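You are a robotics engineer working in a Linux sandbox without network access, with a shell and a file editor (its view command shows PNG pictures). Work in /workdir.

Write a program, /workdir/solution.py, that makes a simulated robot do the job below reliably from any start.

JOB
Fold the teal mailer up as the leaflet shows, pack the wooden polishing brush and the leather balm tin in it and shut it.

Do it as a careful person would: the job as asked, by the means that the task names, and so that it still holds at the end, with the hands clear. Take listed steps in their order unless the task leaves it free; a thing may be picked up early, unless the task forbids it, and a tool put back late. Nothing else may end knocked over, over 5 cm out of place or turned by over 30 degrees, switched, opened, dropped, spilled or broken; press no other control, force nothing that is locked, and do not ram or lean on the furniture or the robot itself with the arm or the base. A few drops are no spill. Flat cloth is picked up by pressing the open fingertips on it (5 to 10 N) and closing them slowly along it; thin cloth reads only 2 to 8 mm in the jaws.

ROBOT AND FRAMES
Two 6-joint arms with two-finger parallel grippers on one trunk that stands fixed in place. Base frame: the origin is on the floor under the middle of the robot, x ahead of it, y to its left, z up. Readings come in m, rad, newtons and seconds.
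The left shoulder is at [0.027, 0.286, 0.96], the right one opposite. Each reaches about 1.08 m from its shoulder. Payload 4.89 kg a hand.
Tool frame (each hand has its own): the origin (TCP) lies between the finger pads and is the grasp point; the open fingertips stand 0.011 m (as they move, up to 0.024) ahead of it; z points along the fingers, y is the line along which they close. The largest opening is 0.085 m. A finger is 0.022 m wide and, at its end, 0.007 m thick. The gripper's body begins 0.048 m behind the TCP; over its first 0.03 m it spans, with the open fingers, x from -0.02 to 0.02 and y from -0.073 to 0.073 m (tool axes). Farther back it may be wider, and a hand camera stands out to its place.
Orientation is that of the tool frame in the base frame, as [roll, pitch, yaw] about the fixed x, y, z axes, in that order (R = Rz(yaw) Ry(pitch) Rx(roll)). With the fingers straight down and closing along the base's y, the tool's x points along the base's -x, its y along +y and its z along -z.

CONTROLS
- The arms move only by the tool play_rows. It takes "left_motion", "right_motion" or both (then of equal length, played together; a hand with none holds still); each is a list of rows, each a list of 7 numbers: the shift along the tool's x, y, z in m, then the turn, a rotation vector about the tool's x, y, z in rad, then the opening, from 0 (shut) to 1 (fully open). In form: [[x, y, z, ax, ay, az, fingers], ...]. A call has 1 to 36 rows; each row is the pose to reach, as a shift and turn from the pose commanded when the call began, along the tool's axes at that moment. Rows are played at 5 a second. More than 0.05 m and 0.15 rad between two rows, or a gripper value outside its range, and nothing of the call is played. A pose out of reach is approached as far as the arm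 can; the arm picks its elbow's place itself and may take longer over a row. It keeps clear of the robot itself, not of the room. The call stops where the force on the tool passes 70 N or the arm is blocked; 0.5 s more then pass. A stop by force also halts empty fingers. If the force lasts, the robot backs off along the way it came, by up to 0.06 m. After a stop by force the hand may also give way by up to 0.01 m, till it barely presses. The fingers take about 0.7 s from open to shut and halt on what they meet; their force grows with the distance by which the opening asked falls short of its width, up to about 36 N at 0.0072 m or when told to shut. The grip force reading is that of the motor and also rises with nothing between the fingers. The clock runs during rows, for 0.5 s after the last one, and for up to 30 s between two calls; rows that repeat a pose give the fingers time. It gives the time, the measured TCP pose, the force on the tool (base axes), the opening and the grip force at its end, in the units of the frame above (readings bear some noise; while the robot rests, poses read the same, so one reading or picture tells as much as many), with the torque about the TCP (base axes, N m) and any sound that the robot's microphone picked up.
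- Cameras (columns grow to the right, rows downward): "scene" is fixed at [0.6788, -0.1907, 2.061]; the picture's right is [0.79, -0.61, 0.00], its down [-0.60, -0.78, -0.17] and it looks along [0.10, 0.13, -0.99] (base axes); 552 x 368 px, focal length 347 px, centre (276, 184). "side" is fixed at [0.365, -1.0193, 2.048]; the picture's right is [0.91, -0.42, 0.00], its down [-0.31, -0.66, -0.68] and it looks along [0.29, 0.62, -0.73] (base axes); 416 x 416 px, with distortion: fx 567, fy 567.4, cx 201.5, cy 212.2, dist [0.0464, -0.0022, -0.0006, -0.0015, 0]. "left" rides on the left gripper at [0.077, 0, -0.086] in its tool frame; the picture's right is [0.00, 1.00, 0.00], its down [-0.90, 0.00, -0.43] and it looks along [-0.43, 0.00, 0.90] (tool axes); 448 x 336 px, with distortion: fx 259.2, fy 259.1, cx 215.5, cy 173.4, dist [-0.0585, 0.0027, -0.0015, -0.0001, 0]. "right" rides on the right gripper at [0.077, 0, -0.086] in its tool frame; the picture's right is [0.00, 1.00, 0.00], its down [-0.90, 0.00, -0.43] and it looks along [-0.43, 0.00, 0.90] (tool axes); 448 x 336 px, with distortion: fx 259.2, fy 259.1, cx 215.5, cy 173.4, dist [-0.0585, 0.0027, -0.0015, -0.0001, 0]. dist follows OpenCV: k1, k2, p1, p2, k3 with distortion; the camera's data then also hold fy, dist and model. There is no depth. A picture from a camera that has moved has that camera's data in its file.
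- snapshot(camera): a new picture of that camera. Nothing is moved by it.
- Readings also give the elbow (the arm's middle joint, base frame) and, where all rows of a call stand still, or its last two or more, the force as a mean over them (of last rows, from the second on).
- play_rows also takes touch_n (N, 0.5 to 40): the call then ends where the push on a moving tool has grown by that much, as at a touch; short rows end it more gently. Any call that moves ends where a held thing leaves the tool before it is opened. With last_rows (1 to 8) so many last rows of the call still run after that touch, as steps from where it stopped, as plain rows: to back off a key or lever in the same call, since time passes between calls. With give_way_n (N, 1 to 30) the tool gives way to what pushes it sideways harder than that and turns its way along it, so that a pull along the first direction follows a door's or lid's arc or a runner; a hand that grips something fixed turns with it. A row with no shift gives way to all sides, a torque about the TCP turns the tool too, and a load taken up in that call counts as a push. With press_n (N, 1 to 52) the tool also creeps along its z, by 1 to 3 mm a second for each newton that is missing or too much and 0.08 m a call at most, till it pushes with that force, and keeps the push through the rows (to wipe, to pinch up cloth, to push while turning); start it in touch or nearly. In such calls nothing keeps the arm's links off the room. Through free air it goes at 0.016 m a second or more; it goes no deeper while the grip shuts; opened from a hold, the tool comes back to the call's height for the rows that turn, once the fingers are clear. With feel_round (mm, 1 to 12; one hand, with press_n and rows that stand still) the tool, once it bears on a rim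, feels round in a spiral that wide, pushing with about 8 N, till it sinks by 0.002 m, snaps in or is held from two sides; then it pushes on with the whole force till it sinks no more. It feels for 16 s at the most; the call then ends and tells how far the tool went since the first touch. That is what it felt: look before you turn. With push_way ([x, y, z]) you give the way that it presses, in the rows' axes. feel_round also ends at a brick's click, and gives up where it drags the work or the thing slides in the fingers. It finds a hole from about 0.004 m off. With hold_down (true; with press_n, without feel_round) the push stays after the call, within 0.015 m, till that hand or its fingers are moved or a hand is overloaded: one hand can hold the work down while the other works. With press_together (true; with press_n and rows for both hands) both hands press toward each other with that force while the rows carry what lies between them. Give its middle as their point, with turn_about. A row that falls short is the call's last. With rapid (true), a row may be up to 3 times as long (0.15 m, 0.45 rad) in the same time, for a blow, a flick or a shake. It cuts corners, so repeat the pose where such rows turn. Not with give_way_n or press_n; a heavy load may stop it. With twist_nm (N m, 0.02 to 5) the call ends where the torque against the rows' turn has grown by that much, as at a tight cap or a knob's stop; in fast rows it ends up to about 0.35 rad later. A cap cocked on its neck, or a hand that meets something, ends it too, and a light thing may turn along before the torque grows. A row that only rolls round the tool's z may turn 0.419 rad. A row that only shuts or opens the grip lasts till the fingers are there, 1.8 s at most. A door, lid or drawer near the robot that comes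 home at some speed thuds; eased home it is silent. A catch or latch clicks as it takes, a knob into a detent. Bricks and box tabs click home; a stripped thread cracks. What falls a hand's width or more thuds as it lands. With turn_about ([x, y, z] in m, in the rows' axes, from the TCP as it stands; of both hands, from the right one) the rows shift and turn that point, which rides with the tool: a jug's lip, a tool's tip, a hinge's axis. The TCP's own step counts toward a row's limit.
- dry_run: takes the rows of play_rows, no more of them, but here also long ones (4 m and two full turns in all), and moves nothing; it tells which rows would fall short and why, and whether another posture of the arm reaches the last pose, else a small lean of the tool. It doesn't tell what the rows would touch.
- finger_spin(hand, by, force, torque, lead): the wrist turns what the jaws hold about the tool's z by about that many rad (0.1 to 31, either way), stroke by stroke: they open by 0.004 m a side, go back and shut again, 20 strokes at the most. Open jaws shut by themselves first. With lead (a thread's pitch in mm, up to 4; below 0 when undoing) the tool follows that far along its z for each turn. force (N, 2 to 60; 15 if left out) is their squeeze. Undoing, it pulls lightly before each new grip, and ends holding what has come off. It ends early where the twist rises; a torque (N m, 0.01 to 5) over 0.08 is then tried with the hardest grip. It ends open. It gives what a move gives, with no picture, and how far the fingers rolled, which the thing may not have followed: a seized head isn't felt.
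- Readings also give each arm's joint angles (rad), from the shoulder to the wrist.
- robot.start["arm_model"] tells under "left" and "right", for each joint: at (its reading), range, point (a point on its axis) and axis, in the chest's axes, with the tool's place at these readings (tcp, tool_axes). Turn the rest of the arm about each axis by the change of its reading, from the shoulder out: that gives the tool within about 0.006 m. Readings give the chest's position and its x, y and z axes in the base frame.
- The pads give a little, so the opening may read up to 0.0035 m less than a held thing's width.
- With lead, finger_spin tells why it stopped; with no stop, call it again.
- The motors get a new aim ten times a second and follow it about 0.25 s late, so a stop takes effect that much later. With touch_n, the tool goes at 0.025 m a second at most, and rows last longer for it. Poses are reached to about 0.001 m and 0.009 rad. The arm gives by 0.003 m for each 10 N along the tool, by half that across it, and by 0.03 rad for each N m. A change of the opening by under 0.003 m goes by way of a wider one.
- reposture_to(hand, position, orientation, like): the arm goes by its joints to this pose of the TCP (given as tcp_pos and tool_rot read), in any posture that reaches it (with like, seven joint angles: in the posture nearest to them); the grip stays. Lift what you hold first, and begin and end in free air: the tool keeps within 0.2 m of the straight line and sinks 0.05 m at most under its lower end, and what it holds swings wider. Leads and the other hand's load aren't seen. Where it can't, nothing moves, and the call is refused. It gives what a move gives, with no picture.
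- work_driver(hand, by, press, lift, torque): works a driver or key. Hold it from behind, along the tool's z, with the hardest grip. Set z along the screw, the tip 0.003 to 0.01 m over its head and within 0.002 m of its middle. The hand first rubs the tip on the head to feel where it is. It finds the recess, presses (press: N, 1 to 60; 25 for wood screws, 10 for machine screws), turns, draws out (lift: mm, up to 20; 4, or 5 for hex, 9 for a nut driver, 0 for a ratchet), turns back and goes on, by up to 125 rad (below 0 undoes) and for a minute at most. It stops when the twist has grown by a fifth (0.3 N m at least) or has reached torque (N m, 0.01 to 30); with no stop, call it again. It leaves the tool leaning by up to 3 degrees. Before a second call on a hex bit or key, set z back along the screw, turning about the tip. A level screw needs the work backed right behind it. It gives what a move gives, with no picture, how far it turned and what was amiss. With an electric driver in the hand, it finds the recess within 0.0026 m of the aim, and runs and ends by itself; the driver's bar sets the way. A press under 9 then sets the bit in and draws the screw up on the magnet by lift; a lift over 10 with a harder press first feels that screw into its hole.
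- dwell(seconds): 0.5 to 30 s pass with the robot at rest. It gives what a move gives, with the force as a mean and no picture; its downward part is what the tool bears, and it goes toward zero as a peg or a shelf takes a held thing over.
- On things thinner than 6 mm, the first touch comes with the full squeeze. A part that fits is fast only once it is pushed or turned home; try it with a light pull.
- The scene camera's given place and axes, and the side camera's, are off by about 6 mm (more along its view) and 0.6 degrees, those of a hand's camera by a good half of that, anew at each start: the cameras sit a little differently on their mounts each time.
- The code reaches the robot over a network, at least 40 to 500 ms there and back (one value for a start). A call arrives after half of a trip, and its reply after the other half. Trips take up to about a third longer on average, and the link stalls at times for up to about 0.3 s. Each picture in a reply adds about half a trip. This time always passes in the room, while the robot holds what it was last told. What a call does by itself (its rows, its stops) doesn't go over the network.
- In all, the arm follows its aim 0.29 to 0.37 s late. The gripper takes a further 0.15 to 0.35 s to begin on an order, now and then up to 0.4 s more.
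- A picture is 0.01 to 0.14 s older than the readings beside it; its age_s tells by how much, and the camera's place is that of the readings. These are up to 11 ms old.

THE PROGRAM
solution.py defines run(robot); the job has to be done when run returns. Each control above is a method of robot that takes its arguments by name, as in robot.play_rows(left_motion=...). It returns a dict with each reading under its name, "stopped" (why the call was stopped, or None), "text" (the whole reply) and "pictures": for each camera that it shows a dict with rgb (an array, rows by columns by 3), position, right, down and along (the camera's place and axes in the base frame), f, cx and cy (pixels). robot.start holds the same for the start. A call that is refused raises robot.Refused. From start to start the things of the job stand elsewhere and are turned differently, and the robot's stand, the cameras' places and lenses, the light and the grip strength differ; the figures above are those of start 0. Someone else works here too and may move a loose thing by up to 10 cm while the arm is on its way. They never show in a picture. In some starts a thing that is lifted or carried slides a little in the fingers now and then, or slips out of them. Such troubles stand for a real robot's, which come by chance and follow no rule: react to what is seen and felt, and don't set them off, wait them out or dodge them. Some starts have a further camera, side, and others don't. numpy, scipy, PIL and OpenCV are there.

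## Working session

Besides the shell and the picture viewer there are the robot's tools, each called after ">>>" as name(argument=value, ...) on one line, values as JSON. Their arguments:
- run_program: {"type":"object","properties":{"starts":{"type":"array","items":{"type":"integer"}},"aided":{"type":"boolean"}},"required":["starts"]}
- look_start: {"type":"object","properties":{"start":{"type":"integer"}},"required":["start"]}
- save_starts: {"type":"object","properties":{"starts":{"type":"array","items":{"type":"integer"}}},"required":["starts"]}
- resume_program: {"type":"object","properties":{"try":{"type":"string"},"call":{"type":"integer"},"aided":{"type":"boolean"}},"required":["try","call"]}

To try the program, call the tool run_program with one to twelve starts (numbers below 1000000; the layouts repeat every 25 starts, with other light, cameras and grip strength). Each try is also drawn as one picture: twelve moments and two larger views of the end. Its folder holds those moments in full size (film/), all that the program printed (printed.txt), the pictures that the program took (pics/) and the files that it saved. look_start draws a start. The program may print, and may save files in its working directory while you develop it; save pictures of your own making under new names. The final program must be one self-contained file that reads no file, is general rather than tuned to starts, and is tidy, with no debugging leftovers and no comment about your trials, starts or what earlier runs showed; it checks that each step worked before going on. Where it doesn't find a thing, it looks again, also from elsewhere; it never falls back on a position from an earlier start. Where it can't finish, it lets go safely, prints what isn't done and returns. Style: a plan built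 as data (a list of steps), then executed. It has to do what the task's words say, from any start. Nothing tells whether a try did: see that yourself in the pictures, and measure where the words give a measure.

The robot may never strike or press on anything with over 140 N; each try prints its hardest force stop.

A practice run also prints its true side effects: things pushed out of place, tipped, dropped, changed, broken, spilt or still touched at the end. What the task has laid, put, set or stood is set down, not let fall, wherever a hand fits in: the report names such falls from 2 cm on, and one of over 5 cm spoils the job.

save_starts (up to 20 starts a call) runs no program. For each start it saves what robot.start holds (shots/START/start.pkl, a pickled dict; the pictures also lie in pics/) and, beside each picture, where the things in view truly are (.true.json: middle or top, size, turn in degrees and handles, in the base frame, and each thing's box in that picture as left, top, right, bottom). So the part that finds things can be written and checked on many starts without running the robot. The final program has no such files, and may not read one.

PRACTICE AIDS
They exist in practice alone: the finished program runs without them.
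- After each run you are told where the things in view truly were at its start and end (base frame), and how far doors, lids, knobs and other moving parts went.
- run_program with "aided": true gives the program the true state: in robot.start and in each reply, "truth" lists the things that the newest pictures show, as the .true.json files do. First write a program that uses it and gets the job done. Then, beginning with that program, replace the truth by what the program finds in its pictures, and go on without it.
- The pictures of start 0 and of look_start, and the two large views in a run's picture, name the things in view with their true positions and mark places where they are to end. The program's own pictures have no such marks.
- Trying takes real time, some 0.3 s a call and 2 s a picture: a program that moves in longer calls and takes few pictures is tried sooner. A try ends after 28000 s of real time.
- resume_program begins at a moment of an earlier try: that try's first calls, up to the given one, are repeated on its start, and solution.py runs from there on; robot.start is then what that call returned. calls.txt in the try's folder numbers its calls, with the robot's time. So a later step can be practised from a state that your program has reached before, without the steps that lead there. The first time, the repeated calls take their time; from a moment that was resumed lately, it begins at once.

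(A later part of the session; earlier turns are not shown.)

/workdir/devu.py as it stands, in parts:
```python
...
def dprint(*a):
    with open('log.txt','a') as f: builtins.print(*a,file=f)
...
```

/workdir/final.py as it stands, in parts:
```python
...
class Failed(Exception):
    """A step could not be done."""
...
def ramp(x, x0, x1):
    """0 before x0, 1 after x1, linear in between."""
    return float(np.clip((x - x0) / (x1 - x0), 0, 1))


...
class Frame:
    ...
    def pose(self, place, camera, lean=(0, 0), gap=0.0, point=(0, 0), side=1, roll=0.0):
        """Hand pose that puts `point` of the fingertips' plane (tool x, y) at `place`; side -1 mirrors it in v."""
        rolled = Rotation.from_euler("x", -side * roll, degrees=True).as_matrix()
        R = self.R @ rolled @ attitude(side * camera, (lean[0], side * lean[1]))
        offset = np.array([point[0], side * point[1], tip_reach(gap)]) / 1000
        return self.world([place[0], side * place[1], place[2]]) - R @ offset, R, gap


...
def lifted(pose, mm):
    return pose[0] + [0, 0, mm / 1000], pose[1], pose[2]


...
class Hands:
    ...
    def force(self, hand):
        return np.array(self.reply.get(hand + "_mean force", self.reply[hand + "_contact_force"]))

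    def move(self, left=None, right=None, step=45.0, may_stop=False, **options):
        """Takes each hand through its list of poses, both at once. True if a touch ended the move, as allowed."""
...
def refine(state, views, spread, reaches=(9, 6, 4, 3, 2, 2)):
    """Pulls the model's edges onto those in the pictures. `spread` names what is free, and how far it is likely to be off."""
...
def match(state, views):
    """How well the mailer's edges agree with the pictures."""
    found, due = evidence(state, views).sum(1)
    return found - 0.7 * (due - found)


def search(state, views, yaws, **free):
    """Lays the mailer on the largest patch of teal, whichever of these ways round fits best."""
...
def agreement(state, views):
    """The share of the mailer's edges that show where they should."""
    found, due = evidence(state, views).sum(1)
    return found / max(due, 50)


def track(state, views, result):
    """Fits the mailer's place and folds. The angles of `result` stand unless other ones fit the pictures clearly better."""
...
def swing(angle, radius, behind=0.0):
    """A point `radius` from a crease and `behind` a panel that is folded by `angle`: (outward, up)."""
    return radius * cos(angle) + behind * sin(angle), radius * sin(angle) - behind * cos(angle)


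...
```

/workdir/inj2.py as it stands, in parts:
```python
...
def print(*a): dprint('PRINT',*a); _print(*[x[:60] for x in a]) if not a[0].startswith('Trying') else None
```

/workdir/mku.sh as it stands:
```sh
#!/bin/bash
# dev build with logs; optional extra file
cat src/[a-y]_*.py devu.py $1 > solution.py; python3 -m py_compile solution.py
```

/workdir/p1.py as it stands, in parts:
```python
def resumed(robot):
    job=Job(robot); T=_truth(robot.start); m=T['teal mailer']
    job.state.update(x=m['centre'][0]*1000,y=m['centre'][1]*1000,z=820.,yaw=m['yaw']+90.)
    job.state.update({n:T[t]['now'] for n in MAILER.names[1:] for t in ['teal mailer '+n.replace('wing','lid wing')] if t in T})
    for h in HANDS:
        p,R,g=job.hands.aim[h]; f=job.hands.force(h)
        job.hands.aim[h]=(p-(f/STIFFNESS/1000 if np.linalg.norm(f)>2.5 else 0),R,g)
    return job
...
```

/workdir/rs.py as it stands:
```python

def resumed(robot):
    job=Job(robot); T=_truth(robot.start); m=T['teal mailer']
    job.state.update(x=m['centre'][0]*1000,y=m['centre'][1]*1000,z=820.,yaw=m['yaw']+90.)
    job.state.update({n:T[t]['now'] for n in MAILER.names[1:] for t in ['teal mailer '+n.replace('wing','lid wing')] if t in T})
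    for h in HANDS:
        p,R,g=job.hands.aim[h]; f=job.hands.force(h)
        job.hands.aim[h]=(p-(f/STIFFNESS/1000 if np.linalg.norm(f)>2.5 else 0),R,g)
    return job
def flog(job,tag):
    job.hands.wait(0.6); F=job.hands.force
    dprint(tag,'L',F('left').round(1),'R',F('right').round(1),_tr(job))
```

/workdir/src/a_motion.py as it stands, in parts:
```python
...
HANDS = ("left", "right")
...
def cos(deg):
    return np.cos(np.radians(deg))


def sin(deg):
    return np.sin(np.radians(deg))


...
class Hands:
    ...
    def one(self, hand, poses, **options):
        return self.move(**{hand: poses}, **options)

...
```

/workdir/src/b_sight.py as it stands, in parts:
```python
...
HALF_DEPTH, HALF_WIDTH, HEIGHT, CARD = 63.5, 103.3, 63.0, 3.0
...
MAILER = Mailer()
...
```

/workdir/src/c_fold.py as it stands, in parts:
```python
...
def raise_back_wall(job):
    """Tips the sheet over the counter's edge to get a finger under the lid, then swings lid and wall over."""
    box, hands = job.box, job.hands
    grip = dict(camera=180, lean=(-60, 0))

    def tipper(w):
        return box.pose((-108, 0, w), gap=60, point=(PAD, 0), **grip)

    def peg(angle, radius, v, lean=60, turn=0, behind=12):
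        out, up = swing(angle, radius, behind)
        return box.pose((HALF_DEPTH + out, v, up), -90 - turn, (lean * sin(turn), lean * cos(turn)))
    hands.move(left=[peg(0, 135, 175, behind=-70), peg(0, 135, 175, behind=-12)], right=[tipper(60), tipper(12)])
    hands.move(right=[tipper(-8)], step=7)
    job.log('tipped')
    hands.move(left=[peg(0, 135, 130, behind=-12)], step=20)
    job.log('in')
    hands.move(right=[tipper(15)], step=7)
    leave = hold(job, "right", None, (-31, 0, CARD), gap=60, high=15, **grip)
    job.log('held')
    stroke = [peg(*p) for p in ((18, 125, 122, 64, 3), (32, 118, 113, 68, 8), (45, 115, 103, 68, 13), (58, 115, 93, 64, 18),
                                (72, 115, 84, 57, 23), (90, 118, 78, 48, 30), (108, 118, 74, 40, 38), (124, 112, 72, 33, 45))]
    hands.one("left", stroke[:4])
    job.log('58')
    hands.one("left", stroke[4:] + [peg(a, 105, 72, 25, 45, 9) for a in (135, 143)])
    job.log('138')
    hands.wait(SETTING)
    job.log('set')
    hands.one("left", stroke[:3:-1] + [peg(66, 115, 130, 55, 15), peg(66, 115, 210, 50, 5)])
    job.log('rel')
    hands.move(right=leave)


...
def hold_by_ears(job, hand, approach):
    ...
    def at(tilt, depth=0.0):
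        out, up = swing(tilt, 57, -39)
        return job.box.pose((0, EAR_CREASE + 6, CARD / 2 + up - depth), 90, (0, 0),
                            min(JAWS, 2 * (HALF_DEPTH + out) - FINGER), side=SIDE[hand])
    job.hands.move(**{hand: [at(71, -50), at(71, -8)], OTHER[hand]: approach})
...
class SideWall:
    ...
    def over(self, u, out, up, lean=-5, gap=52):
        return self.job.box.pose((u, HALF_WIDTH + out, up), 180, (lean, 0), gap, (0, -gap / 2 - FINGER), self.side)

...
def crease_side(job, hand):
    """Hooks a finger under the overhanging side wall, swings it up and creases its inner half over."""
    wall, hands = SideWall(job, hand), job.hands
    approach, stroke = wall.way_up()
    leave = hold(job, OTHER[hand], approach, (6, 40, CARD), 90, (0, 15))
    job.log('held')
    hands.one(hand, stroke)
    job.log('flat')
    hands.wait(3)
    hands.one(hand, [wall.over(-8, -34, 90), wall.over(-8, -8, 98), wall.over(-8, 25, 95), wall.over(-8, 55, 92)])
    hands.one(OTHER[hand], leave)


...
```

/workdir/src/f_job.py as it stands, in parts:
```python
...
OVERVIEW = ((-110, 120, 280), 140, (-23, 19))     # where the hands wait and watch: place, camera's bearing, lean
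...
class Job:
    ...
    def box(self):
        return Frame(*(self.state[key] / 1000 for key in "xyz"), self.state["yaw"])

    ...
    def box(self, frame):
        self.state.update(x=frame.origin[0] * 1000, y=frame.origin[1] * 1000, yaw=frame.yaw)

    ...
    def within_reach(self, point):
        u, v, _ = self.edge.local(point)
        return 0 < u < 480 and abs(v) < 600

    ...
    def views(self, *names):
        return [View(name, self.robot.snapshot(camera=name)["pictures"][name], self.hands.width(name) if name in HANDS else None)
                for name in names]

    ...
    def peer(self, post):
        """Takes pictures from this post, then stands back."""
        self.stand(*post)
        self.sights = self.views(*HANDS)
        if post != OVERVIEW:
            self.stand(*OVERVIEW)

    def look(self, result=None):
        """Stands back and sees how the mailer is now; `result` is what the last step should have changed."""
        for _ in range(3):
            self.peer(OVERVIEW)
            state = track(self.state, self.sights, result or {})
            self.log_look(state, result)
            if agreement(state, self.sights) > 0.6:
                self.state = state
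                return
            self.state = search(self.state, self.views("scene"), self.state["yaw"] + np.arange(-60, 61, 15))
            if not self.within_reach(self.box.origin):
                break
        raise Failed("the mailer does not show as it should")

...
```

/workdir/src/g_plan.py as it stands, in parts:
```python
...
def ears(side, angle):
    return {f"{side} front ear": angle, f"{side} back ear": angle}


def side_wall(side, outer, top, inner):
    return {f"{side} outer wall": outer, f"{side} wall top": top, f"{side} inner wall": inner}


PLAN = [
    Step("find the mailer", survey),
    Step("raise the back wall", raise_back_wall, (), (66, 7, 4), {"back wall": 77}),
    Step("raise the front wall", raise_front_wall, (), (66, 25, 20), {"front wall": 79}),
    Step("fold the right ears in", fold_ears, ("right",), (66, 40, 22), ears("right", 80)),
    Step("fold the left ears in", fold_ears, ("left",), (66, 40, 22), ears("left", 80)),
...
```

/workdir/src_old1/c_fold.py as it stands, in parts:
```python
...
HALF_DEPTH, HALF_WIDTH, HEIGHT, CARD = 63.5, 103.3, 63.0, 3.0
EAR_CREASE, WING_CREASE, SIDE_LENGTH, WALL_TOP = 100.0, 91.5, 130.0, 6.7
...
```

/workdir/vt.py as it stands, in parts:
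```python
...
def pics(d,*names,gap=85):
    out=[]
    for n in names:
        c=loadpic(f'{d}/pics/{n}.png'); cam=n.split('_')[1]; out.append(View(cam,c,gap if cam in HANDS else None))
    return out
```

>>> resume_program(try="042_start139", call=89, aided=true)

```text
start 139: the program ran to its end; ended at 344 s after 91 calls; force stops 0; side effects: none; picture: runs/050_start139/film.png
truly, at the start (base frame, m): teal mailer middle [0.735, -0.012, 0.821], turned -62.0 degrees; wooden polishing brush middle [0.828, -0.391, 0.834], turned -126.0 degrees; teal mailer inside top [0.739, -0.011, 0.823], turned -62.0 degrees; leather balm tin middle [0.774, 0.295, 0.832], turned -51.0 degrees; teal mailer left inner wall middle [0.638, 0.167, 0.821], turned to 0.0 degrees (shut 90.0, open 0.0); teal mailer right front ear middle [0.714, -0.17, 0.821], turned to -0.0 degrees (shut 90.0, open 0.0); teal mailer left wall top middle [0.655, 0.137, 0.821], turned to 0.0 degrees (shut 90.0, open 0.0); teal mailer left front ear middle [0.591, 0.056, 0.821], turned to -0.0 degrees (shut 90.0, open 0.0); teal mailer left outer wall middle [0.671, 0.106, 0.821], turned to 0.0 degrees (shut 90.0, open 0.0); teal mailer right inner wall middle [0.833, -0.192, 0.821], turned to 0.0 degrees (shut 90.0, open 0.0); teal mailer right wall top middle [0.816, -0.162, 0.821], turned to 0.0 degrees (shut 90.0, open 0.0); teal mailer front wall middle [0.652, -0.058, 0.821], turned to 0.0 degrees (shut 90.0, open 0.0); teal mailer right outer wall middle [0.8, -0.131, 0.821], turned to 0.0 degrees (shut 90.0, open 0.0); teal mailer left back ear middle [0.757, 0.146, 0.821], turned to 0.0 degrees (shut 90.0, open 0.0); yellow polishing cloth middle [0.741, -0.625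, 0.842]; teal mailer right back ear middle [0.88, -0.081, 0.821], turned to 0.0 degrees (shut 90.0, open 0.0)
truly, at the end (base frame, m): teal mailer middle [0.637, -0.039, 0.821], turned -91.0 degrees; wooden polishing brush middle [0.828, -0.391, 0.834], turned -126.0 degrees; teal mailer inside top [0.641, -0.039, 0.823], turned -91.0 degrees; leather balm tin middle [0.774, 0.295, 0.832], turned -51.0 degrees; teal mailer right lid wing middle [0.724, -0.156, 0.946], turned to -1.3 degrees (shut 90.0, open 0.0); teal mailer right back ear middle [0.677, -0.145, 0.857], turned to 78.6 degrees (shut 90.0, open 0.0); teal mailer right front ear middle [0.594, -0.142, 0.856], turned to 81.0 degrees (shut 90.0, open 0.0); teal mailer right outer wall middle [0.634, -0.174, 0.822], turned to 0.2 degrees (shut 90.0, open 0.0); teal mailer lid middle [0.726, -0.041, 0.944], turned to -1.0 degrees (shut 90.0, open 0.0); teal mailer right wall top middle [0.633, -0.208, 0.822], turned to 0.1 degrees (shut 90.0, open 0.0); teal mailer right inner wall middle [0.633, -0.243, 0.822], turned to -0.0 degrees (shut 90.0, open 0.0); teal mailer back wall middle [0.707, -0.04, 0.853], turned to 79.0 degrees (shut 90.0, open 0.0); teal mailer front wall middle [0.568, -0.037, 0.852], turned to 80.8 degrees (shut 90.0, open 0.0); teal mailer tuck flap middle [0.745, -0.041, 1.033], turned to 0.0 degrees (shut 90.0, open 0.0); teal mailer left lid wing middle [0.726, 0.075, 0.946], turned to 7.0 degrees (shut 90.0, open 0.0); teal mailer left front ear middle [0.599, 0.066, 0.856], turned to 82.6 degrees (shut 90.0, open 0.0)
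truly, parts that move: teal mailer left inner wall turns from 90 (shut) to 0 (open) degrees: 0 at the start, 0 to 23.7 on the way, 10.4 at the end; teal mailer right front ear turns from 90 (shut) to 0 (open) degrees: -0 at the start, -4.1 to 156.5 on the way, 81 at the end; teal mailer left wall top turns from 90 (shut) to 0 (open) degrees: 0 at the start, 0 to 44.5 on the way, 22.6 at the end; teal mailer left front ear turns from 90 (shut) to 0 (open) degrees: -0 at the start, -4.1 to 160 on the way, 82.6 at the end; teal mailer left outer wall turns from 90 (shut) to 0 (open) degrees: 0 at the start, 0 to 94.8 on the way, 51.3 at the end; teal mailer right inner wall turns from 90 (shut) to 0 (open) degrees: 0 at the start, 0 to 0 on the way, -0 at the end; teal mailer right wall top turns from 90 (shut) to 0 (open) degrees: 0 at the start, 0 to 0.1 on the way, 0.1 at the end; teal mailer front wall turns from 90 (shut) to 0 (open) degrees: 0 at the start, -4.6 to 136.7 on the way, 80.8 at the end
```

```bash
cd /workdir && cat runs/050_start139/log.txt | sed 's/lw=[0-9]* //; s/low=.*liw=[0-9]* //' | cut -c1-170
```

```text
-- 39 6 6 0 0
on L [-0.2  0.   0.1] R [-2.2 -0.4  9.8]  TRUE [1, 0, 1],1 F=92 B=83 lfe=88 lbe=80 rfe=80 rbe=78
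[np.float64(13.4), np.float64(17.5), np.float64(19.5), np.float64(18.1), np.float64(14.0)]  TRUE [4, 1, 2],1 F=92 B=84 lfe=88 lbe=81 rfe=80 rbe=78
-- 39 6 6 3 0
on L [ 0.   0.1 -0.1] R [-0.9 -0.2  9.1]  TRUE [0, 0, 1],0 F=82 B=92 L=-7 lfe=82 lbe=88 rfe=80 rbe=79
[np.float64(11.7), np.float64(14.3), np.float64(17.0), np.float64(19.5), np.float64(21.2)]  TRUE [0, 0, 2],0 F=86 B=92 L=-9 lfe=82 lbe=88 rfe=80 rbe=79
-- 39 6 6 -3 0
on L [-0.3  0.   0. ] R [-1.1 -0.7  7.6]  TRUE [1, 0, 1],0 F=92 B=79 lfe=88 lbe=76 rfe=80 rbe=78
[np.float64(11.2), np.float64(15.7), np.float64(19.8), np.float64(23.5), np.float64(26.7)]  TRUE [1, 0, 1],0 F=92 B=82 lfe=88 lbe=78 rfe=80 rbe=79
-- 39 6 6 0 -5
on L [-0.2 -0.4  0.1] R [ 0.7 -0.1  4.8]  TRUE [0, 0, 1],0 F=90 B=89 lfe=86 lbe=85 rfe=79 rbe=78
[np.float64(7.1), np.float64(9.1), np.float64(11.6), np.float64(14.1), np.float64(17.5)]  TRUE [0, 0, 1],0 F=92 B=92 L=-6 lfe=88 lbe=88 rfe=79 rbe=78
-- 35 9 2 0 0
on L [ 0.1 -0.   0. ] R [0.6 0.1 8.5]  TRUE [0, 0, 1],0 F=92 B=91 L=-5 lfe=88 lbe=88 rfe=88 rbe=90
[np.float64(9.7), np.float64(13.6), np.float64(15.8), np.float64(20.3), np.float64(22.8)]  TRUE [0, 0, 1],0 F=92 B=92 L=-7 lfe=88 lbe=88 rfe=88 rbe=90
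-- 35 9 2 3 0
on L [ 0.  -0.3 -0.2] R [ 1.5 -2.7  8.6]  TRUE [0, 0, 1],0 F=81 B=91 L=-7 lfe=82 lbe=87 rfe=83 rbe=87
[np.float64(13.0), np.float64(13.9), np.float64(17.0), np.float64(19.0), np.float64(22.2)]  TRUE [0, 0, 1],0 F=86 B=92 L=-10 lfe=82 lbe=88 rfe=83 rbe=88
-- 35 9 2 -3 0
on L [ 0.2 -0.   0. ] R [-1.4 -0.5  7.1]  TRUE [1, 1, 1],0 F=92 B=82 lfe=88 lbe=78 rfe=87 rbe=80
   STOP stopped in row 3 (right hand): the held thing left the tool; the commanded pose is now the measured one [ 0.  0. -0.] [-4. -0. 19.]
[np.float64(10.8), np.float64(14.8), np.float64(3.7), np.float64(7.2), np.float64(10.8)]  TRUE [2, 1, 1],0 F=92 B=80 lfe=88 lbe=76 rfe=87 rbe=78
-- 31 9 2 0 0
on L [0.  0.1 0.1] R [-0.5  0.1  6.5]  TRUE [1, 1, 1],1 F=92 B=89 lfe=88 lbe=86 rfe=87 rbe=86
[np.float64(9.6), np.float64(13.9), np.float64(15.8), np.float64(18.2), np.float64(21.7)]  TRUE [1, 1, 1],1 F=92 B=91 L=-3 lfe=88 lbe=88 rfe=87 rbe=86
-- 31 9 2 3 0
on L [0.2 0.2 0. ] R [-0.5 -2.5 10.4]  TRUE [0, 0, 1],0 F=92 B=91 L=-6 lfe=88 lbe=87 rfe=90 rbe=91
[np.float64(13.6), np.float64(16.4), np.float64(20.1), np.float64(23.6), np.float64(29.9)]  TRUE [0, 0, 1],0 F=92 B=92 L=-8 lfe=88 lbe=88 rfe=90 rbe=91
```

```bash
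cd /workdir && for s in runs/039_start11[2-9] runs/043_start13[69]; do echo $s; grep -m1 -A4 "^tipped" $s/log.txt | cut -c1-140; done; python3 - <<'EOF'
import glob,re
n=0;bad=0
for f in sorted(glob.glob('runs/0[2-4]*/log.txt')):
    L=open(f).read().split('\n'); k=0
    for i,l in enumerate(L):
        if l.startswith('pressed'): k+=1
        if l.startswith('=='):
            if k: n+=1
            if k>=2: bad+=1; print(f,k,l[:150])
            k=0
print(n,bad)
EOF
```

```text
runs/039_start114
tipped t=42 L [0, -1, 0] R [2, 0, 2] l[0, -2, 0] w 0 60  TRUE [-2, 0, 10],-0 F=-5
in t=44 L [1, 0, 0] R [1, 0, 3] w 0 60  TRUE [-2, 0, 11],-0 F=-5
INJECT raise the back wall call 4 row 1/4 t=44 L [1, 1, 0] R [0, 1, 0] w 0 60  TRUE [-2, 0, 10],-0 F=-2
== look3 t=54 659,-33,0.1 a=0.95   TRUE [-2, 0, 2],-0 
PRINT Trying to raise the back wall: inj; the back wall stands at 1 degrees.
runs/039_start115
tipped t=51 L [1, 0, 0] R [0, 0, 2] w 0 60  TRUE [-2, 1, 14],-0 F=-5
in t=53 L [0, -1, 0] R [0, 1, 2] w 0 60  TRUE [-2, 1, 14],-0 F=-5
held t=58 L [0, 0, -2] R [2, 0, 33] r[0, 1, 13] w 0 62  TRUE [0, 0, 1],-0 B=8 L=4 lw=11
INJECT raise the back wall call 7 row 3/4 t=60 L [2, 3, -1] R [2, 0, 32] l[-1, 1, 2] r[1, 1, 13] w 0 62  TRUE [0, 0, 1],-0 B=41 L=8 lw=17
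   STOP stopped in row 11 (right hand): the held thing left the tool; the commanded pose is now the measured one [ 0. -1.  0.] [-0. -0. -0.]
runs/039_start116
tipped t=48 L [0, -1, 0] R [2, 0, 2] w 0 60  TRUE [-1, 0, 9],-1 F=-5
in t=49 L [0, 0, -2] R [0, 0, 0] w 0 60  TRUE [-1, 0, 10],-1 F=-4
INJECT raise the back wall call 4 row 1/4 t=50 L [0, 0, -1] R [1, 0, -1] w 0 60  TRUE [-1, 0, 10],-1 F=-2
== look3 t=60 658,-36,0.1 a=0.94   TRUE [1, 0, 2],-1 
PRINT Trying to raise the back wall: inj; the back wall stands at 0 degrees.
runs/039_start117
tipped t=58 L [-1, 0, 0] R [0, -2, 2] w 0 60  TRUE [-2, 0, 14],0 F=-5
in t=59 L [1, 0, 0] R [0, -1, 1] w 0 60  TRUE [-2, 0, 14],0 F=-5
held t=65 L [0, 0, -1] R [0, -2, 30] r[0, 1, 14] w 0 61  TRUE [0, -1, 1],-1 B=8 L=4 lw=10
INJECT raise the back wall call 7 row 1/4 t=66 L [2, 2, -1] R [1, -2, 31] r[0, 1, 14] w 0 62  TRUE [0, -1, 1],-1 B=11 L=6 lw=21
   STOP stopped in row 10 (right hand): the held thing left the tool; the commanded pose is now the measured one [-0. -1. -0.] [-0. -0.  0.]
runs/039_start118
tipped t=51 L [-1, 0, 1] R [-1, 0, 2] l[1, 1, 2] r[1, 0, -2] w 0 60  TRUE [-3, 0, 20],-0 F=-5
in t=53 L [1, 0, 0] R [0, 0, 2] r[1, 0, -2] w 0 60  TRUE [-3, 0, 19],-0 F=-5
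held t=59 L [0, 0, -1] R [1, -1, 33] r[2, 2, 12] w 0 62  TRUE [0, 0, 1],-0 B=8 L=4 lw=10
INJECT raise the back wall call 7 row 1/4 t=60 L [2, 2, -2] R [1, 0, 34] r[2, 2, 12] w 0 62  TRUE [0, 0, 1],-0 B=10 L=6 lw=22
   STOP stopped in row 10 (right hand): the held thing left the tool; the commanded pose is now the measured one [ 0. -1. -1.] [ 1. -0.  0.]
runs/039_start119
tipped t=44 L [0, -1, 0] R [0, -1, 1] l[2, 0, 1] w 0 60  TRUE [-3, 1, 11],-0 F=-4
in t=46 L [0, 0, 0] R [0, 0, 1] w 0 60  TRUE [-3, 1, 12],-0 F=-4
held t=50 L [0, 0, -2] R [-1, 0, 30] l[0, 0, 2] r[0, 1, 14] w 0 61  TRUE [-2, 1, 1],-0 F=-2 B=9 L=4 lw=11
58 t=52 L [1, 5, -4] R [3, -1, 30] l[1, 4, 1] r[1, -1, 15] w 0 61  TRUE [-1, -2, 2],-1 B=55 L=4 lw=16
138 t=55 L [4, 1, 1] R [4, -7, 30] l[1, -1, 2] r[1, -3, 14] w 0 61  TRUE [2, -9, 1],-7 B=138 L=12 lbe=-6 lw=7
runs/043_start136
tipped t=53 L [0, -1, 3] R [0, 1, 2] l[-1, 3, -2] w 0 60  TRUE [-1, 1, 13],-0 F=-5
in t=55 L [1, 2, 4] R [-1, 1, 2] l[-3, 4, -2] w 0 60  TRUE [-1, 1, 13],-0 F=-5
held t=61 L [2, 1, 3] R [0, -1, 30] l[-3, 4, -3] r[0, 2, 13] w 0 62  TRUE [0, 1, 1],-0 B=7 L=3 lw=10
58 t=64 L [2, 6, -4] R [3, -2, 31] l[-2, 4, -6] r[1, 1, 12] w 0 61  TRUE [2, -2, 1],-2 B=57 L=3 lw=16
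138 t=67 L [5, 0, 4] R [3, -7, 32] r[1, -1, 12] w 0 62  TRUE [3, -9, 1],-6 B=139 L=11 lbe=-8 lw=7
runs/043_start139
tipped t=46 L [0, -1, 0] R [0, 0, 2] w 0 60  TRUE [-2, 0, 12],-1 F=-5
in t=48 L [0, 0, 0] R [0, 1, 2] w 0 60  TRUE [-2, 0, 12],-1 F=-5
held t=53 L [0, 0, -1] R [1, -1, 32] r[0, -1, 14] w 0 63  TRUE [0, -1, 1],0 B=8 L=4 lw=10
58 t=54 L [0, 9, -5] R [3, -2, 34] l[0, 4, -1] r[0, -1, 15] w 0 61  TRUE [1, -3, 2],-2 B=56 L=3 lw=17
138 t=58 L [4, -1, 1] R [3, -6, 32] r[0, -3, 14] w 0 62  TRUE [3, -10, 1],-7 B=139 L=12 lbe=-7 lw=8
runs/030_start12/log.txt 2 == second_side t=232 ([2, -1, 1], 2, 0) lfe=90 rfe=90 lo=90 ro=90 lt=92 rt=93 li=87 ri=86 lw=8 L [0, -1, 0] R [0, 0, 0] w 85 85 
runs/030_start16/log.txt 3 == second_side t=261 ([3, 1, 1], 2, 0) lfe=90 rfe=90 lo=90 ro=90 lt=92 rt=94 li=88 ri=85 lw=7 L [0, 0, -1] R [0, 0, -2] w 85 85 
runs/030_start2/log.txt 3 == first_side t=219 ([7, -2, 1], 2, 0) F=91 lfe=90 rfe=74 lbe=90 rbe=74 lo=90 lt=93 li=86 lw=7 L [0, 0, 0] R [0, 0, 0] w 85 84 
runs/030_start20/log.txt 2 == second_side t=257 ([3, 0, 1], 1, 0) lfe=90 rfe=90 lo=90 ro=90 lt=92 rt=93 li=87 ri=86 lw=7 L [0, 0, 1] R [0, 0, 0] w 85 85 
runs/030_start23/log.txt 3 == first_side t=211 ([8, -2, 1], 1, 0) F=90 lfe=90 rfe=73 lbe=90 rbe=74 lo=90 lt=94 li=85 lw=6 L [1, 0, 0] R [0, 0, 0] r[0, -1, 2] w 85 84 
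runs/030_start8/log.txt 3 == first_side t=213 ([6, -4, 1], -1, 0) F=80 lfe=80 rfe=78 lbe=79 rbe=75 lo=52 lt=53 li=54 lw=7 L [0, 0, 0] R [0, -1, -1] w 85 84 
runs/030_start8/log.txt 3 == second_side t=319 ([4, -3, 1], 5, 0) F=80 lfe=80 rfe=82 lo=46 lt=53 rt=51 li=54 ri=56 lw=7 L [1, 1, 0] R [0, 0, 0] w 85 85 
runs/032_start3/log.txt 3 == look14 t=398 633,-43,-0.4 a=0.91 F=90 B=84 lfe=90 lbe=90 low=89 lwt=93 liw=87 rfe=56 rbe=62 row=3 rwt=29 riw=19  TRUE [-1, 2, -1],-0 F=91 lfe=90 lb
runs/033_start15/log.txt 2 == look8 t=208 633,-47,-2.0 a=0.89 F=90 B=84 lfe=90 lbe=90 low=89 lwt=93 liw=87 rfe=86 rbe=78  TRUE [6, -1, 1],-0 F=91 lfe=90 lbe=90 lw=7 low=90 lwt=8
runs/038_start103/log.txt 2 == look10 t=249 630,-45,-2.1 a=0.93 F=90 B=84 lfe=90 lbe=90 low=90 lwt=93 liw=87 rfe=79 rbe=80  TRUE [5, -2, 1],-1 F=91 lfe=90 lbe=90 lw=7 low=90 lwt=
runs/038_start112/log.txt 2 == look9 t=222 628,-45,-3.9 a=0.89 F=90 B=85 lfe=90 lbe=90 low=89 lwt=93 liw=87 rfe=83 rbe=78  TRUE [3, 0, 1],-2 F=91 lfe=90 lbe=90 lw=8 low=90 lwt=88
110 11
```

```bash
cd /workdir && sed -n 26,42p runs/043_start139/calls.txt | tr '\n' ';'; cat rs.py > p1.py; cat >> p1.py <<'EOF'
def run(robot):
    job=resumed(robot); box,hands=job.box,job.hands
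    def peg(angle, radius, v, lean=60, turn=0, behind=12):
        out, up = swing(angle, radius, behind)
        return box.pose((HALF_DEPTH + out, v, up), -90 - turn, (lean * sin(turn), lean * cos(turn)))
    job.log('start')
    new=((18,125,128,64,4),(32,118,126,68,11),(45,115,121,68,20),(58,115,109,64,28),(72,115,90,57,32),(90,118,78,48,36))
    old=((18, 125, 122, 64, 3), (32, 118, 113, 68, 8), (45, 115, 103, 68, 13), (58, 115, 93, 64, 18),(72, 115, 84, 57, 23), (90, 118, 78, 48, 30))
    for name,path in (('new',new),('old',old)):
        for p in path:
            hands.one('left',[peg(*p)]); job.log(f'{name} {p}')
        hands.one('left',[peg(*p) for p in new[::-1]]+[peg(0,135,130,behind=-12)]); job.log('back')
EOF
./mku.sh p1.py
```

```text
26 39.3 s play_rows;27 39.4 s snapshot;28 39.7 s snapshot;29 44.9 s play_rows;30 46.3 s play_rows;31 47.7 s play_rows;32 49.4 s play_rows;33 51.5 s play_rows;34 52.9 s play_rows;35 54.5 s play_rows;36 57.5 s play_rows;37 65.2 s dwell;38 69.2 s play_rows;39 70.6 s play_rows;40 71.7 s play_rows;41 75.9 s play_rows;42 76.1 s snapshot;
```

>>> resume_program(try="043_start139", call=34, aided=true)

```text
start 139: the program ran to its end; ended at 74 s after 14 calls; force stops 0; side effects: care box is still touched; picture: runs/051_start139/film.png
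truly, at the start (base frame, m): teal mailer middle [0.735, -0.012, 0.821], turned -62.0 degrees; wooden polishing brush middle [0.828, -0.391, 0.834], turned -126.0 degrees; teal mailer inside top [0.739, -0.011, 0.823], turned -62.0 degrees; leather balm tin middle [0.774, 0.295, 0.832], turned -51.0 degrees; teal mailer left inner wall middle [0.638, 0.167, 0.821], turned to 0.0 degrees (shut 90.0, open 0.0); teal mailer right front ear middle [0.714, -0.17, 0.821], turned to -0.0 degrees (shut 90.0, open 0.0); teal mailer left wall top middle [0.655, 0.137, 0.821], turned to 0.0 degrees (shut 90.0, open 0.0); teal mailer left front ear middle [0.591, 0.056, 0.821], turned to -0.0 degrees (shut 90.0, open 0.0); teal mailer left outer wall middle [0.671, 0.106, 0.821], turned to 0.0 degrees (shut 90.0, open 0.0); teal mailer right inner wall middle [0.833, -0.192, 0.821], turned to 0.0 degrees (shut 90.0, open 0.0); teal mailer right wall top middle [0.816, -0.162, 0.821], turned to 0.0 degrees (shut 90.0, open 0.0); teal mailer front wall middle [0.652, -0.058, 0.821], turned to 0.0 degrees (shut 90.0, open 0.0); teal mailer right outer wall middle [0.8, -0.131, 0.821], turned to 0.0 degrees (shut 90.0, open 0.0); teal mailer left back ear middle [0.757, 0.146, 0.821], turned to 0.0 degrees (shut 90.0, open 0.0); yellow polishing cloth middle [0.741, -0.625, 0.842]; teal mailer right back ear middle [0.88, -0.081, 0.821], turned to 0.0 degrees (shut 90.0, open 0.0)
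truly, at the end (base frame, m): teal mailer middle [0.662, -0.044, 0.821], turned -98.0 degrees; wooden polishing brush middle [0.828, -0.391, 0.834], turned -126.0 degrees; teal mailer inside top [0.666, -0.044, 0.823], turned -98.0 degrees; leather balm tin middle [0.774, 0.295, 0.832], turned -51.0 degrees; teal mailer front wall middle [0.568, -0.031, 0.822], turned to 0.8 degrees (shut 90.0, open 0.0); teal mailer left lid wing middle [0.838, 0.048, 0.903], turned to 8.2 degrees (shut 90.0, open 0.0); teal mailer left back ear middle [0.767, 0.072, 0.84], turned to 0.0 degrees (shut 90.0, open 0.0); teal mailer left front ear middle [0.586, 0.096, 0.823], turned to 1.2 degrees (shut 90.0, open 0.0); teal mailer right front ear middle [0.551, -0.158, 0.822], turned to 0.0 degrees (shut 90.0, open 0.0); teal mailer back wall middle [0.75, -0.056, 0.841], turned to 38.1 degrees (shut 90.0, open 0.0); teal mailer left outer wall middle [0.681, 0.09, 0.822], turned to 0.0 degrees (shut 90.0, open 0.0); teal mailer right outer wall middle [0.644, -0.178, 0.822], turned to 0.3 degrees (shut 90.0, open 0.0); teal mailer left wall top middle [0.685, 0.124, 0.822], turned to 0.0 degrees (shut 90.0, open 0.0); teal mailer left inner wall middle [0.69, 0.158, 0.822], turned to 0.0 degrees (shut 90.0, open 0.0); teal mailer right wall top middle [0.639, -0.212, 0.822], turned to 0.0 degrees (shut 90.0, open 0.0); teal mailer right back ear middle [0.732, -0.183, 0.84], turned to 0.0 degrees (shut 90.0, open 0.0)
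truly, parts that move: teal mailer left inner wall turns from 90 (shut) to 0 (open) degrees: 0 at the start, 0 to 0 on the way, 0 at the end; teal mailer right front ear turns from 90 (shut) to 0 (open) degrees: -0 at the start, -0 to -0 on the way, 0 at the end; teal mailer left wall top turns from 90 (shut) to 0 (open) degrees: 0 at the start, 0 to 0 on the way, 0 at the end; teal mailer left front ear turns from 90 (shut) to 0 (open) degrees: -0 at the start, -0.4 to 1.3 on the way, 1.2 at the end; teal mailer left outer wall turns from 90 (shut) to 0 (open) degrees: 0 at the start, 0 to 0.1 on the way, 0 at the end; teal mailer right inner wall turns from 90 (shut) to 0 (open) degrees: 0 at the start, 0 to 0 on the way, 0 at the end; teal mailer right wall top turns from 90 (shut) to 0 (open) degrees: 0 at the start, 0 to 0.1 on the way, 0 at the end; teal mailer front wall turns from 90 (shut) to 0 (open) degrees: 0 at the start, -4.7 to 0.8 on the way, 0.8 at the end
```

```bash
cd /workdir && cat runs/051_start139/log.txt | cut -c1-170
```

```text
start t=53 L [1, 0, -1] R [0, -2, 32] r[0, -1, 14] w 0 62  TRUE [0, 0, 1],0 B=7 L=4 lw=10
new (18, 125, 128, 64, 4) t=54 L [1, 0, -2] R [-1, -2, 33] r[0, -1, 14] w 0 62  TRUE [0, 0, 1],0 B=11 L=6 lw=17
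new (32, 118, 126, 68, 11) t=55 L [1, 1, -2] R [-1, -2, 32] r[0, -1, 14] w 0 62  TRUE [0, 0, 1],0 B=22 L=8 lw=20
new (45, 115, 121, 68, 20) t=57 L [2, 2, -1] R [0, 0, 32] r[0, -1, 14] w 0 62  TRUE [0, 0, 1],0 B=35 L=8 lw=23
new (58, 115, 109, 64, 28) t=58 L [2, 1, 0] R [0, -1, 31] r[0, -1, 14] w 0 62  TRUE [0, 0, 1],0 B=52 L=8 lw=16
new (72, 115, 90, 57, 32) t=59 L [1, 1, -1] R [0, 0, 32] r[0, -1, 14] w 0 62  TRUE [0, 0, 1],0 B=68 L=8 lw=11
new (90, 118, 78, 48, 36) t=60 L [2, 1, 0] R [0, 0, 31] r[0, -1, 14] w 0 62  TRUE [0, 0, 1],0 B=85 L=8 lw=8
back t=64 L [-1, 0, 0] R [0, -2, 31] r[0, -1, 14] w 0 62  TRUE [0, 0, 1],0 B=35 lw=8
old (18, 125, 122, 64, 3) t=65 L [0, 1, 0] R [1, -2, 32] r[0, -1, 14] w 0 62  TRUE [0, 0, 1],0 B=35 lw=8
old (32, 118, 113, 68, 8) t=66 L [1, 0, 0] R [0, -2, 31] r[0, -1, 14] w 0 62  TRUE [0, 0, 1],0 B=35 lw=8
old (45, 115, 103, 68, 13) t=68 L [-2, 2, 0] R [-1, -1, 32] r[0, -1, 14] w 0 62  TRUE [0, 0, 1],0 B=44 lw=15
old (58, 115, 93, 64, 18) t=69 L [-2, 14, -7] R [0, -3, 33] l[1, 4, -2] r[0, -2, 15] w 0 62  TRUE [0, -2, 2],-1 B=56 L=-4 lw=18
old (72, 115, 84, 57, 23) t=70 L [2, 7, -4] R [4, -8, 34] l[2, 3, 0] r[1, -3, 15] w 0 62  TRUE [3, -9, 2],-6 B=76 L=-2 lw=15
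old (90, 118, 78, 48, 30) t=71 L [2, 0, -1] R [2, -8, 32] r[1, -3, 14] w 0 63  TRUE [3, -11, 1],-8 B=93 L=5 lw=10
back t=74 L [0, 0, 0] R [2, -7, 32] r[1, -3, 14] w 0 62  TRUE [3, -11, 1],-8 B=38 lw=8
```

```bash
cd /workdir && cp -r src src_old6 && python3 - <<'EOF'
import re
def sub(f,a,b):
    s=open(f).read(); assert s.count(a)==1,(f,a); open(f,'w').write(s.replace(a,b))
c='src/c_fold.py'
sub(c,'''    hands.move(left=[peg(0, 135, 175, behind=-70), peg(0, 135, 175, behind=-12)], right=[tipper(60), tipper(12)])
    hands.move(right=[tipper(-8)], step=7)
''','''    hands.move(left=[peg(0, 135, 175, behind=-70)], right=[tipper(60)])
    hands.move(left=[peg(0, 135, 175, behind=-12)], right=[tipper(12)], step=25)
    hands.move(right=[tipper(-8)], step=7)
''')
sub(c,'''((18, 125, 122, 64, 3), (32, 118, 113, 68, 8), (45, 115, 103, 68, 13), (58, 115, 93, 64, 18),
                                (72, 115, 84, 57, 23), (90, 118, 78, 48, 30), (108, 118, 74, 40, 38), (124, 112, 72, 33, 45))]
    hands.one("left", stroke[:4])
    job.log('58')
    hands.one("left", stroke[4:] + [peg(a, 105, 72, 25, 45, 9) for a in (135, 143)])
''','''((18, 125, 127, 64, 4), (32, 118, 124, 68, 12), (45, 115, 120, 68, 21), (58, 115, 110, 64, 28),
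                                (72, 115, 90, 57, 32), (90, 118, 78, 48, 36), (108, 118, 74, 40, 41), (124, 112, 72, 33, 45))]
    hands.one("left", stroke[:4])
    job.log('58')
    hands.one("left", stroke[4:] + [peg(a, 105, 72, 25, 45, 9) for a in (135, 143)])
''')
sub(c,'''    """Tips the sheet over the counter's edge to get a finger under the lid, then swings lid and wall over."""
''','''    """Tips the sheet over the counter's edge to get a finger under the lid, then swings lid and wall over.

    The finger lifts by the wing at first; it slides in under the lid once the wing's edge can no longer catch on it."""
''')
sub(c,'''        out, up = swing(tilt, 57, -39)
        return job.box.pose((0, EAR_CREASE + 6, CARD / 2 + up - depth), 90, (0, 0),
''','''        out, up = swing(tilt, 57, -35)
        return job.box.pose((0, EAR_CREASE + 9 - 6 * ramp(tilt, 73, 88), CARD / 2 + up - depth), 90, (0, 0),
''')
sub(c,'''    job.log('flat')
    hands.clicks = 0
''','''    job.log('flat')
    if hands.force(holder)[2] < 2.5:
        raise Failed("the mailer slid out from under the other hand")
    hands.clicks = 0
''')
sub(c,'''    job.log('rel')
    hands.one(holder, leave)''','''    job.log('rel')
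    hands.one(holder, leave)
    return [] if hands.clicks else ["its tabs did not click"]''')
EOF
cat > t42.py <<'EOF'
from vt import *
d='runs/042_start139'
V={k:pics(d,f'{k}_left',f'{k+1}_right') for k in (110,140,167,174)}
st={**dict.fromkeys(["x","y","yaw",*MAILER.names],0.0),'x':628,'y':-41,'z':820,'yaw':-1,'front wall':73,'back wall':72,**ears('left',79),**ears('right',79),**side_wall('left',51,21,13)}
sp={(n,k):(2.5 if k<3 else .25) for n in HANDS for k in range(6)}
st=refine(st,V[110],{**sp,'x':10,'y':10,'yaw':5,**{n:4 for n in MAILER.names if st[n]>10}})
res=PLAN[6].result
def sh(s,v): return f"{s['x']:.0f},{s['y']:.0f},{s['yaw']:.1f} a={agreement(s,v):.2f} m={match(s,v):.0f} "+' '.join(f'{s[n]:.0f}' for n in res)
print(sh(st,V[110]))
for k in (140,167):
    t=time.time(); s=track(st,V[k],res); print(k,sh(s,V[k]),round(time.time()-t,1))
    if k==140: st=s
st2={**st,**{k:s[k] for k in ('x','y','yaw')}}
pickle.dump((st,st2),open('v/st139.pkl','wb'))
for k in (167,174):
    for nm,r in (('locked',res),('open',side_wall('left',32,18,8)),('same',{})):
        x=refine({**st2,**r},V[k],{'x':30,'y':30,'yaw':15,**{n:4 for n in res}}); print(k,nm,sh(x,V[k]))
t=time.time(); s=track(st2,V[174],res); print(sh(s,V[174]),round(time.time()-t,1))
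EOF
python3 t42.py
```

```text
633,-48,-2.2 a=0.81 m=346 71 69 79 80 52 20 12
140 641,-159,5.6 a=0.88 m=340 77 75 83 79 51 22 12 5.6
167 684,-345,6.2 a=0.81 m=189 78 77 90 90 90 93 87 5.6
167 locked 683,-345,6.3 a=0.80 m=186 78 76 90 90 90 93 87
167 open 683,-345,6.3 a=0.79 m=236 78 76 83 79 31 17 7
167 same 683,-345,6.1 a=0.70 m=172 77 76 84 79 38 21 12
174 locked 663,-347,0.3 a=0.26 m=-110 89 92 90 90 88 93 87
174 open 652,-347,6.2 a=0.26 m=-132 78 70 83 80 33 17 7
174 same 657,-346,6.6 a=0.15 m=-225 77 70 83 80 50 20 11
631,-347,0.4 a=0.89 m=400 76 72 78 78 31 17 8 6.8
```

```bash
cd /workdir && python3 - <<'EOF'
def sub(f,a,b):
    s=open(f).read(); assert s.count(a)==1,(f,a); open(f,'w').write(s.replace(a,b))
sub('src/c_fold.py','''
    return [] if hands.clicks else ["its tabs did not click"]''','')
sub('src/f_job.py','''        for _ in range(3):
            self.peer(OVERVIEW)
            state = track(self.state, self.sights, result or {})
            self.log_look(state, result)
            if agreement(state, self.sights) > 0.6:
                self.state = state
                return
            self.state = search(self.state, self.views("scene"), self.state["yaw"] + np.arange(-60, 61, 15))
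            if not self.within_reach(self.box.origin):
                break
''','''        for _ in range(4):
            self.peer(OVERVIEW)
            state = track(self.state, self.sights, result or {})
            self.log_look(state, result)
            if agreement(state, self.sights) < 0.6:
                self.state = search(self.state, self.views("scene"), self.state["yaw"] + np.arange(-60, 61, 15))
            elif np.hypot(state["x"] - self.state["x"], state["y"] - self.state["y"]) > 45:
                self.state.update({key: state[key] for key in ("x", "y", "yaw")})    # look again from right above it
            else:
                self.state = state
                return
            if not self.within_reach(self.box.origin):
                break
''')
EOF
cat > inj3.py <<'EOF'

# once per run (odd starts of the batch): the ears hold is lifted just before the stroke
_hbe=hold_by_ears; _n=[0]
def hold_by_ears(job,hand,approach):
    leave=_hbe(job,hand,approach); _n[0]+=1
    if _n[0]<=int(job.robot.start['left_tcp_pos'][0]*1e4)%3:
        job.log('INJECT lift'); job.hands.one(hand,[lifted(leave[0],25)])
    return leave
_print=print
def print(*a): dprint('PRINT',*a); _print(*[x[:60] for x in a]) if not a[0].startswith('Trying') else None
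PLAN[:]=PLAN[:8]
EOF
./mku.sh inj3.py
```

```text
(no output)
```

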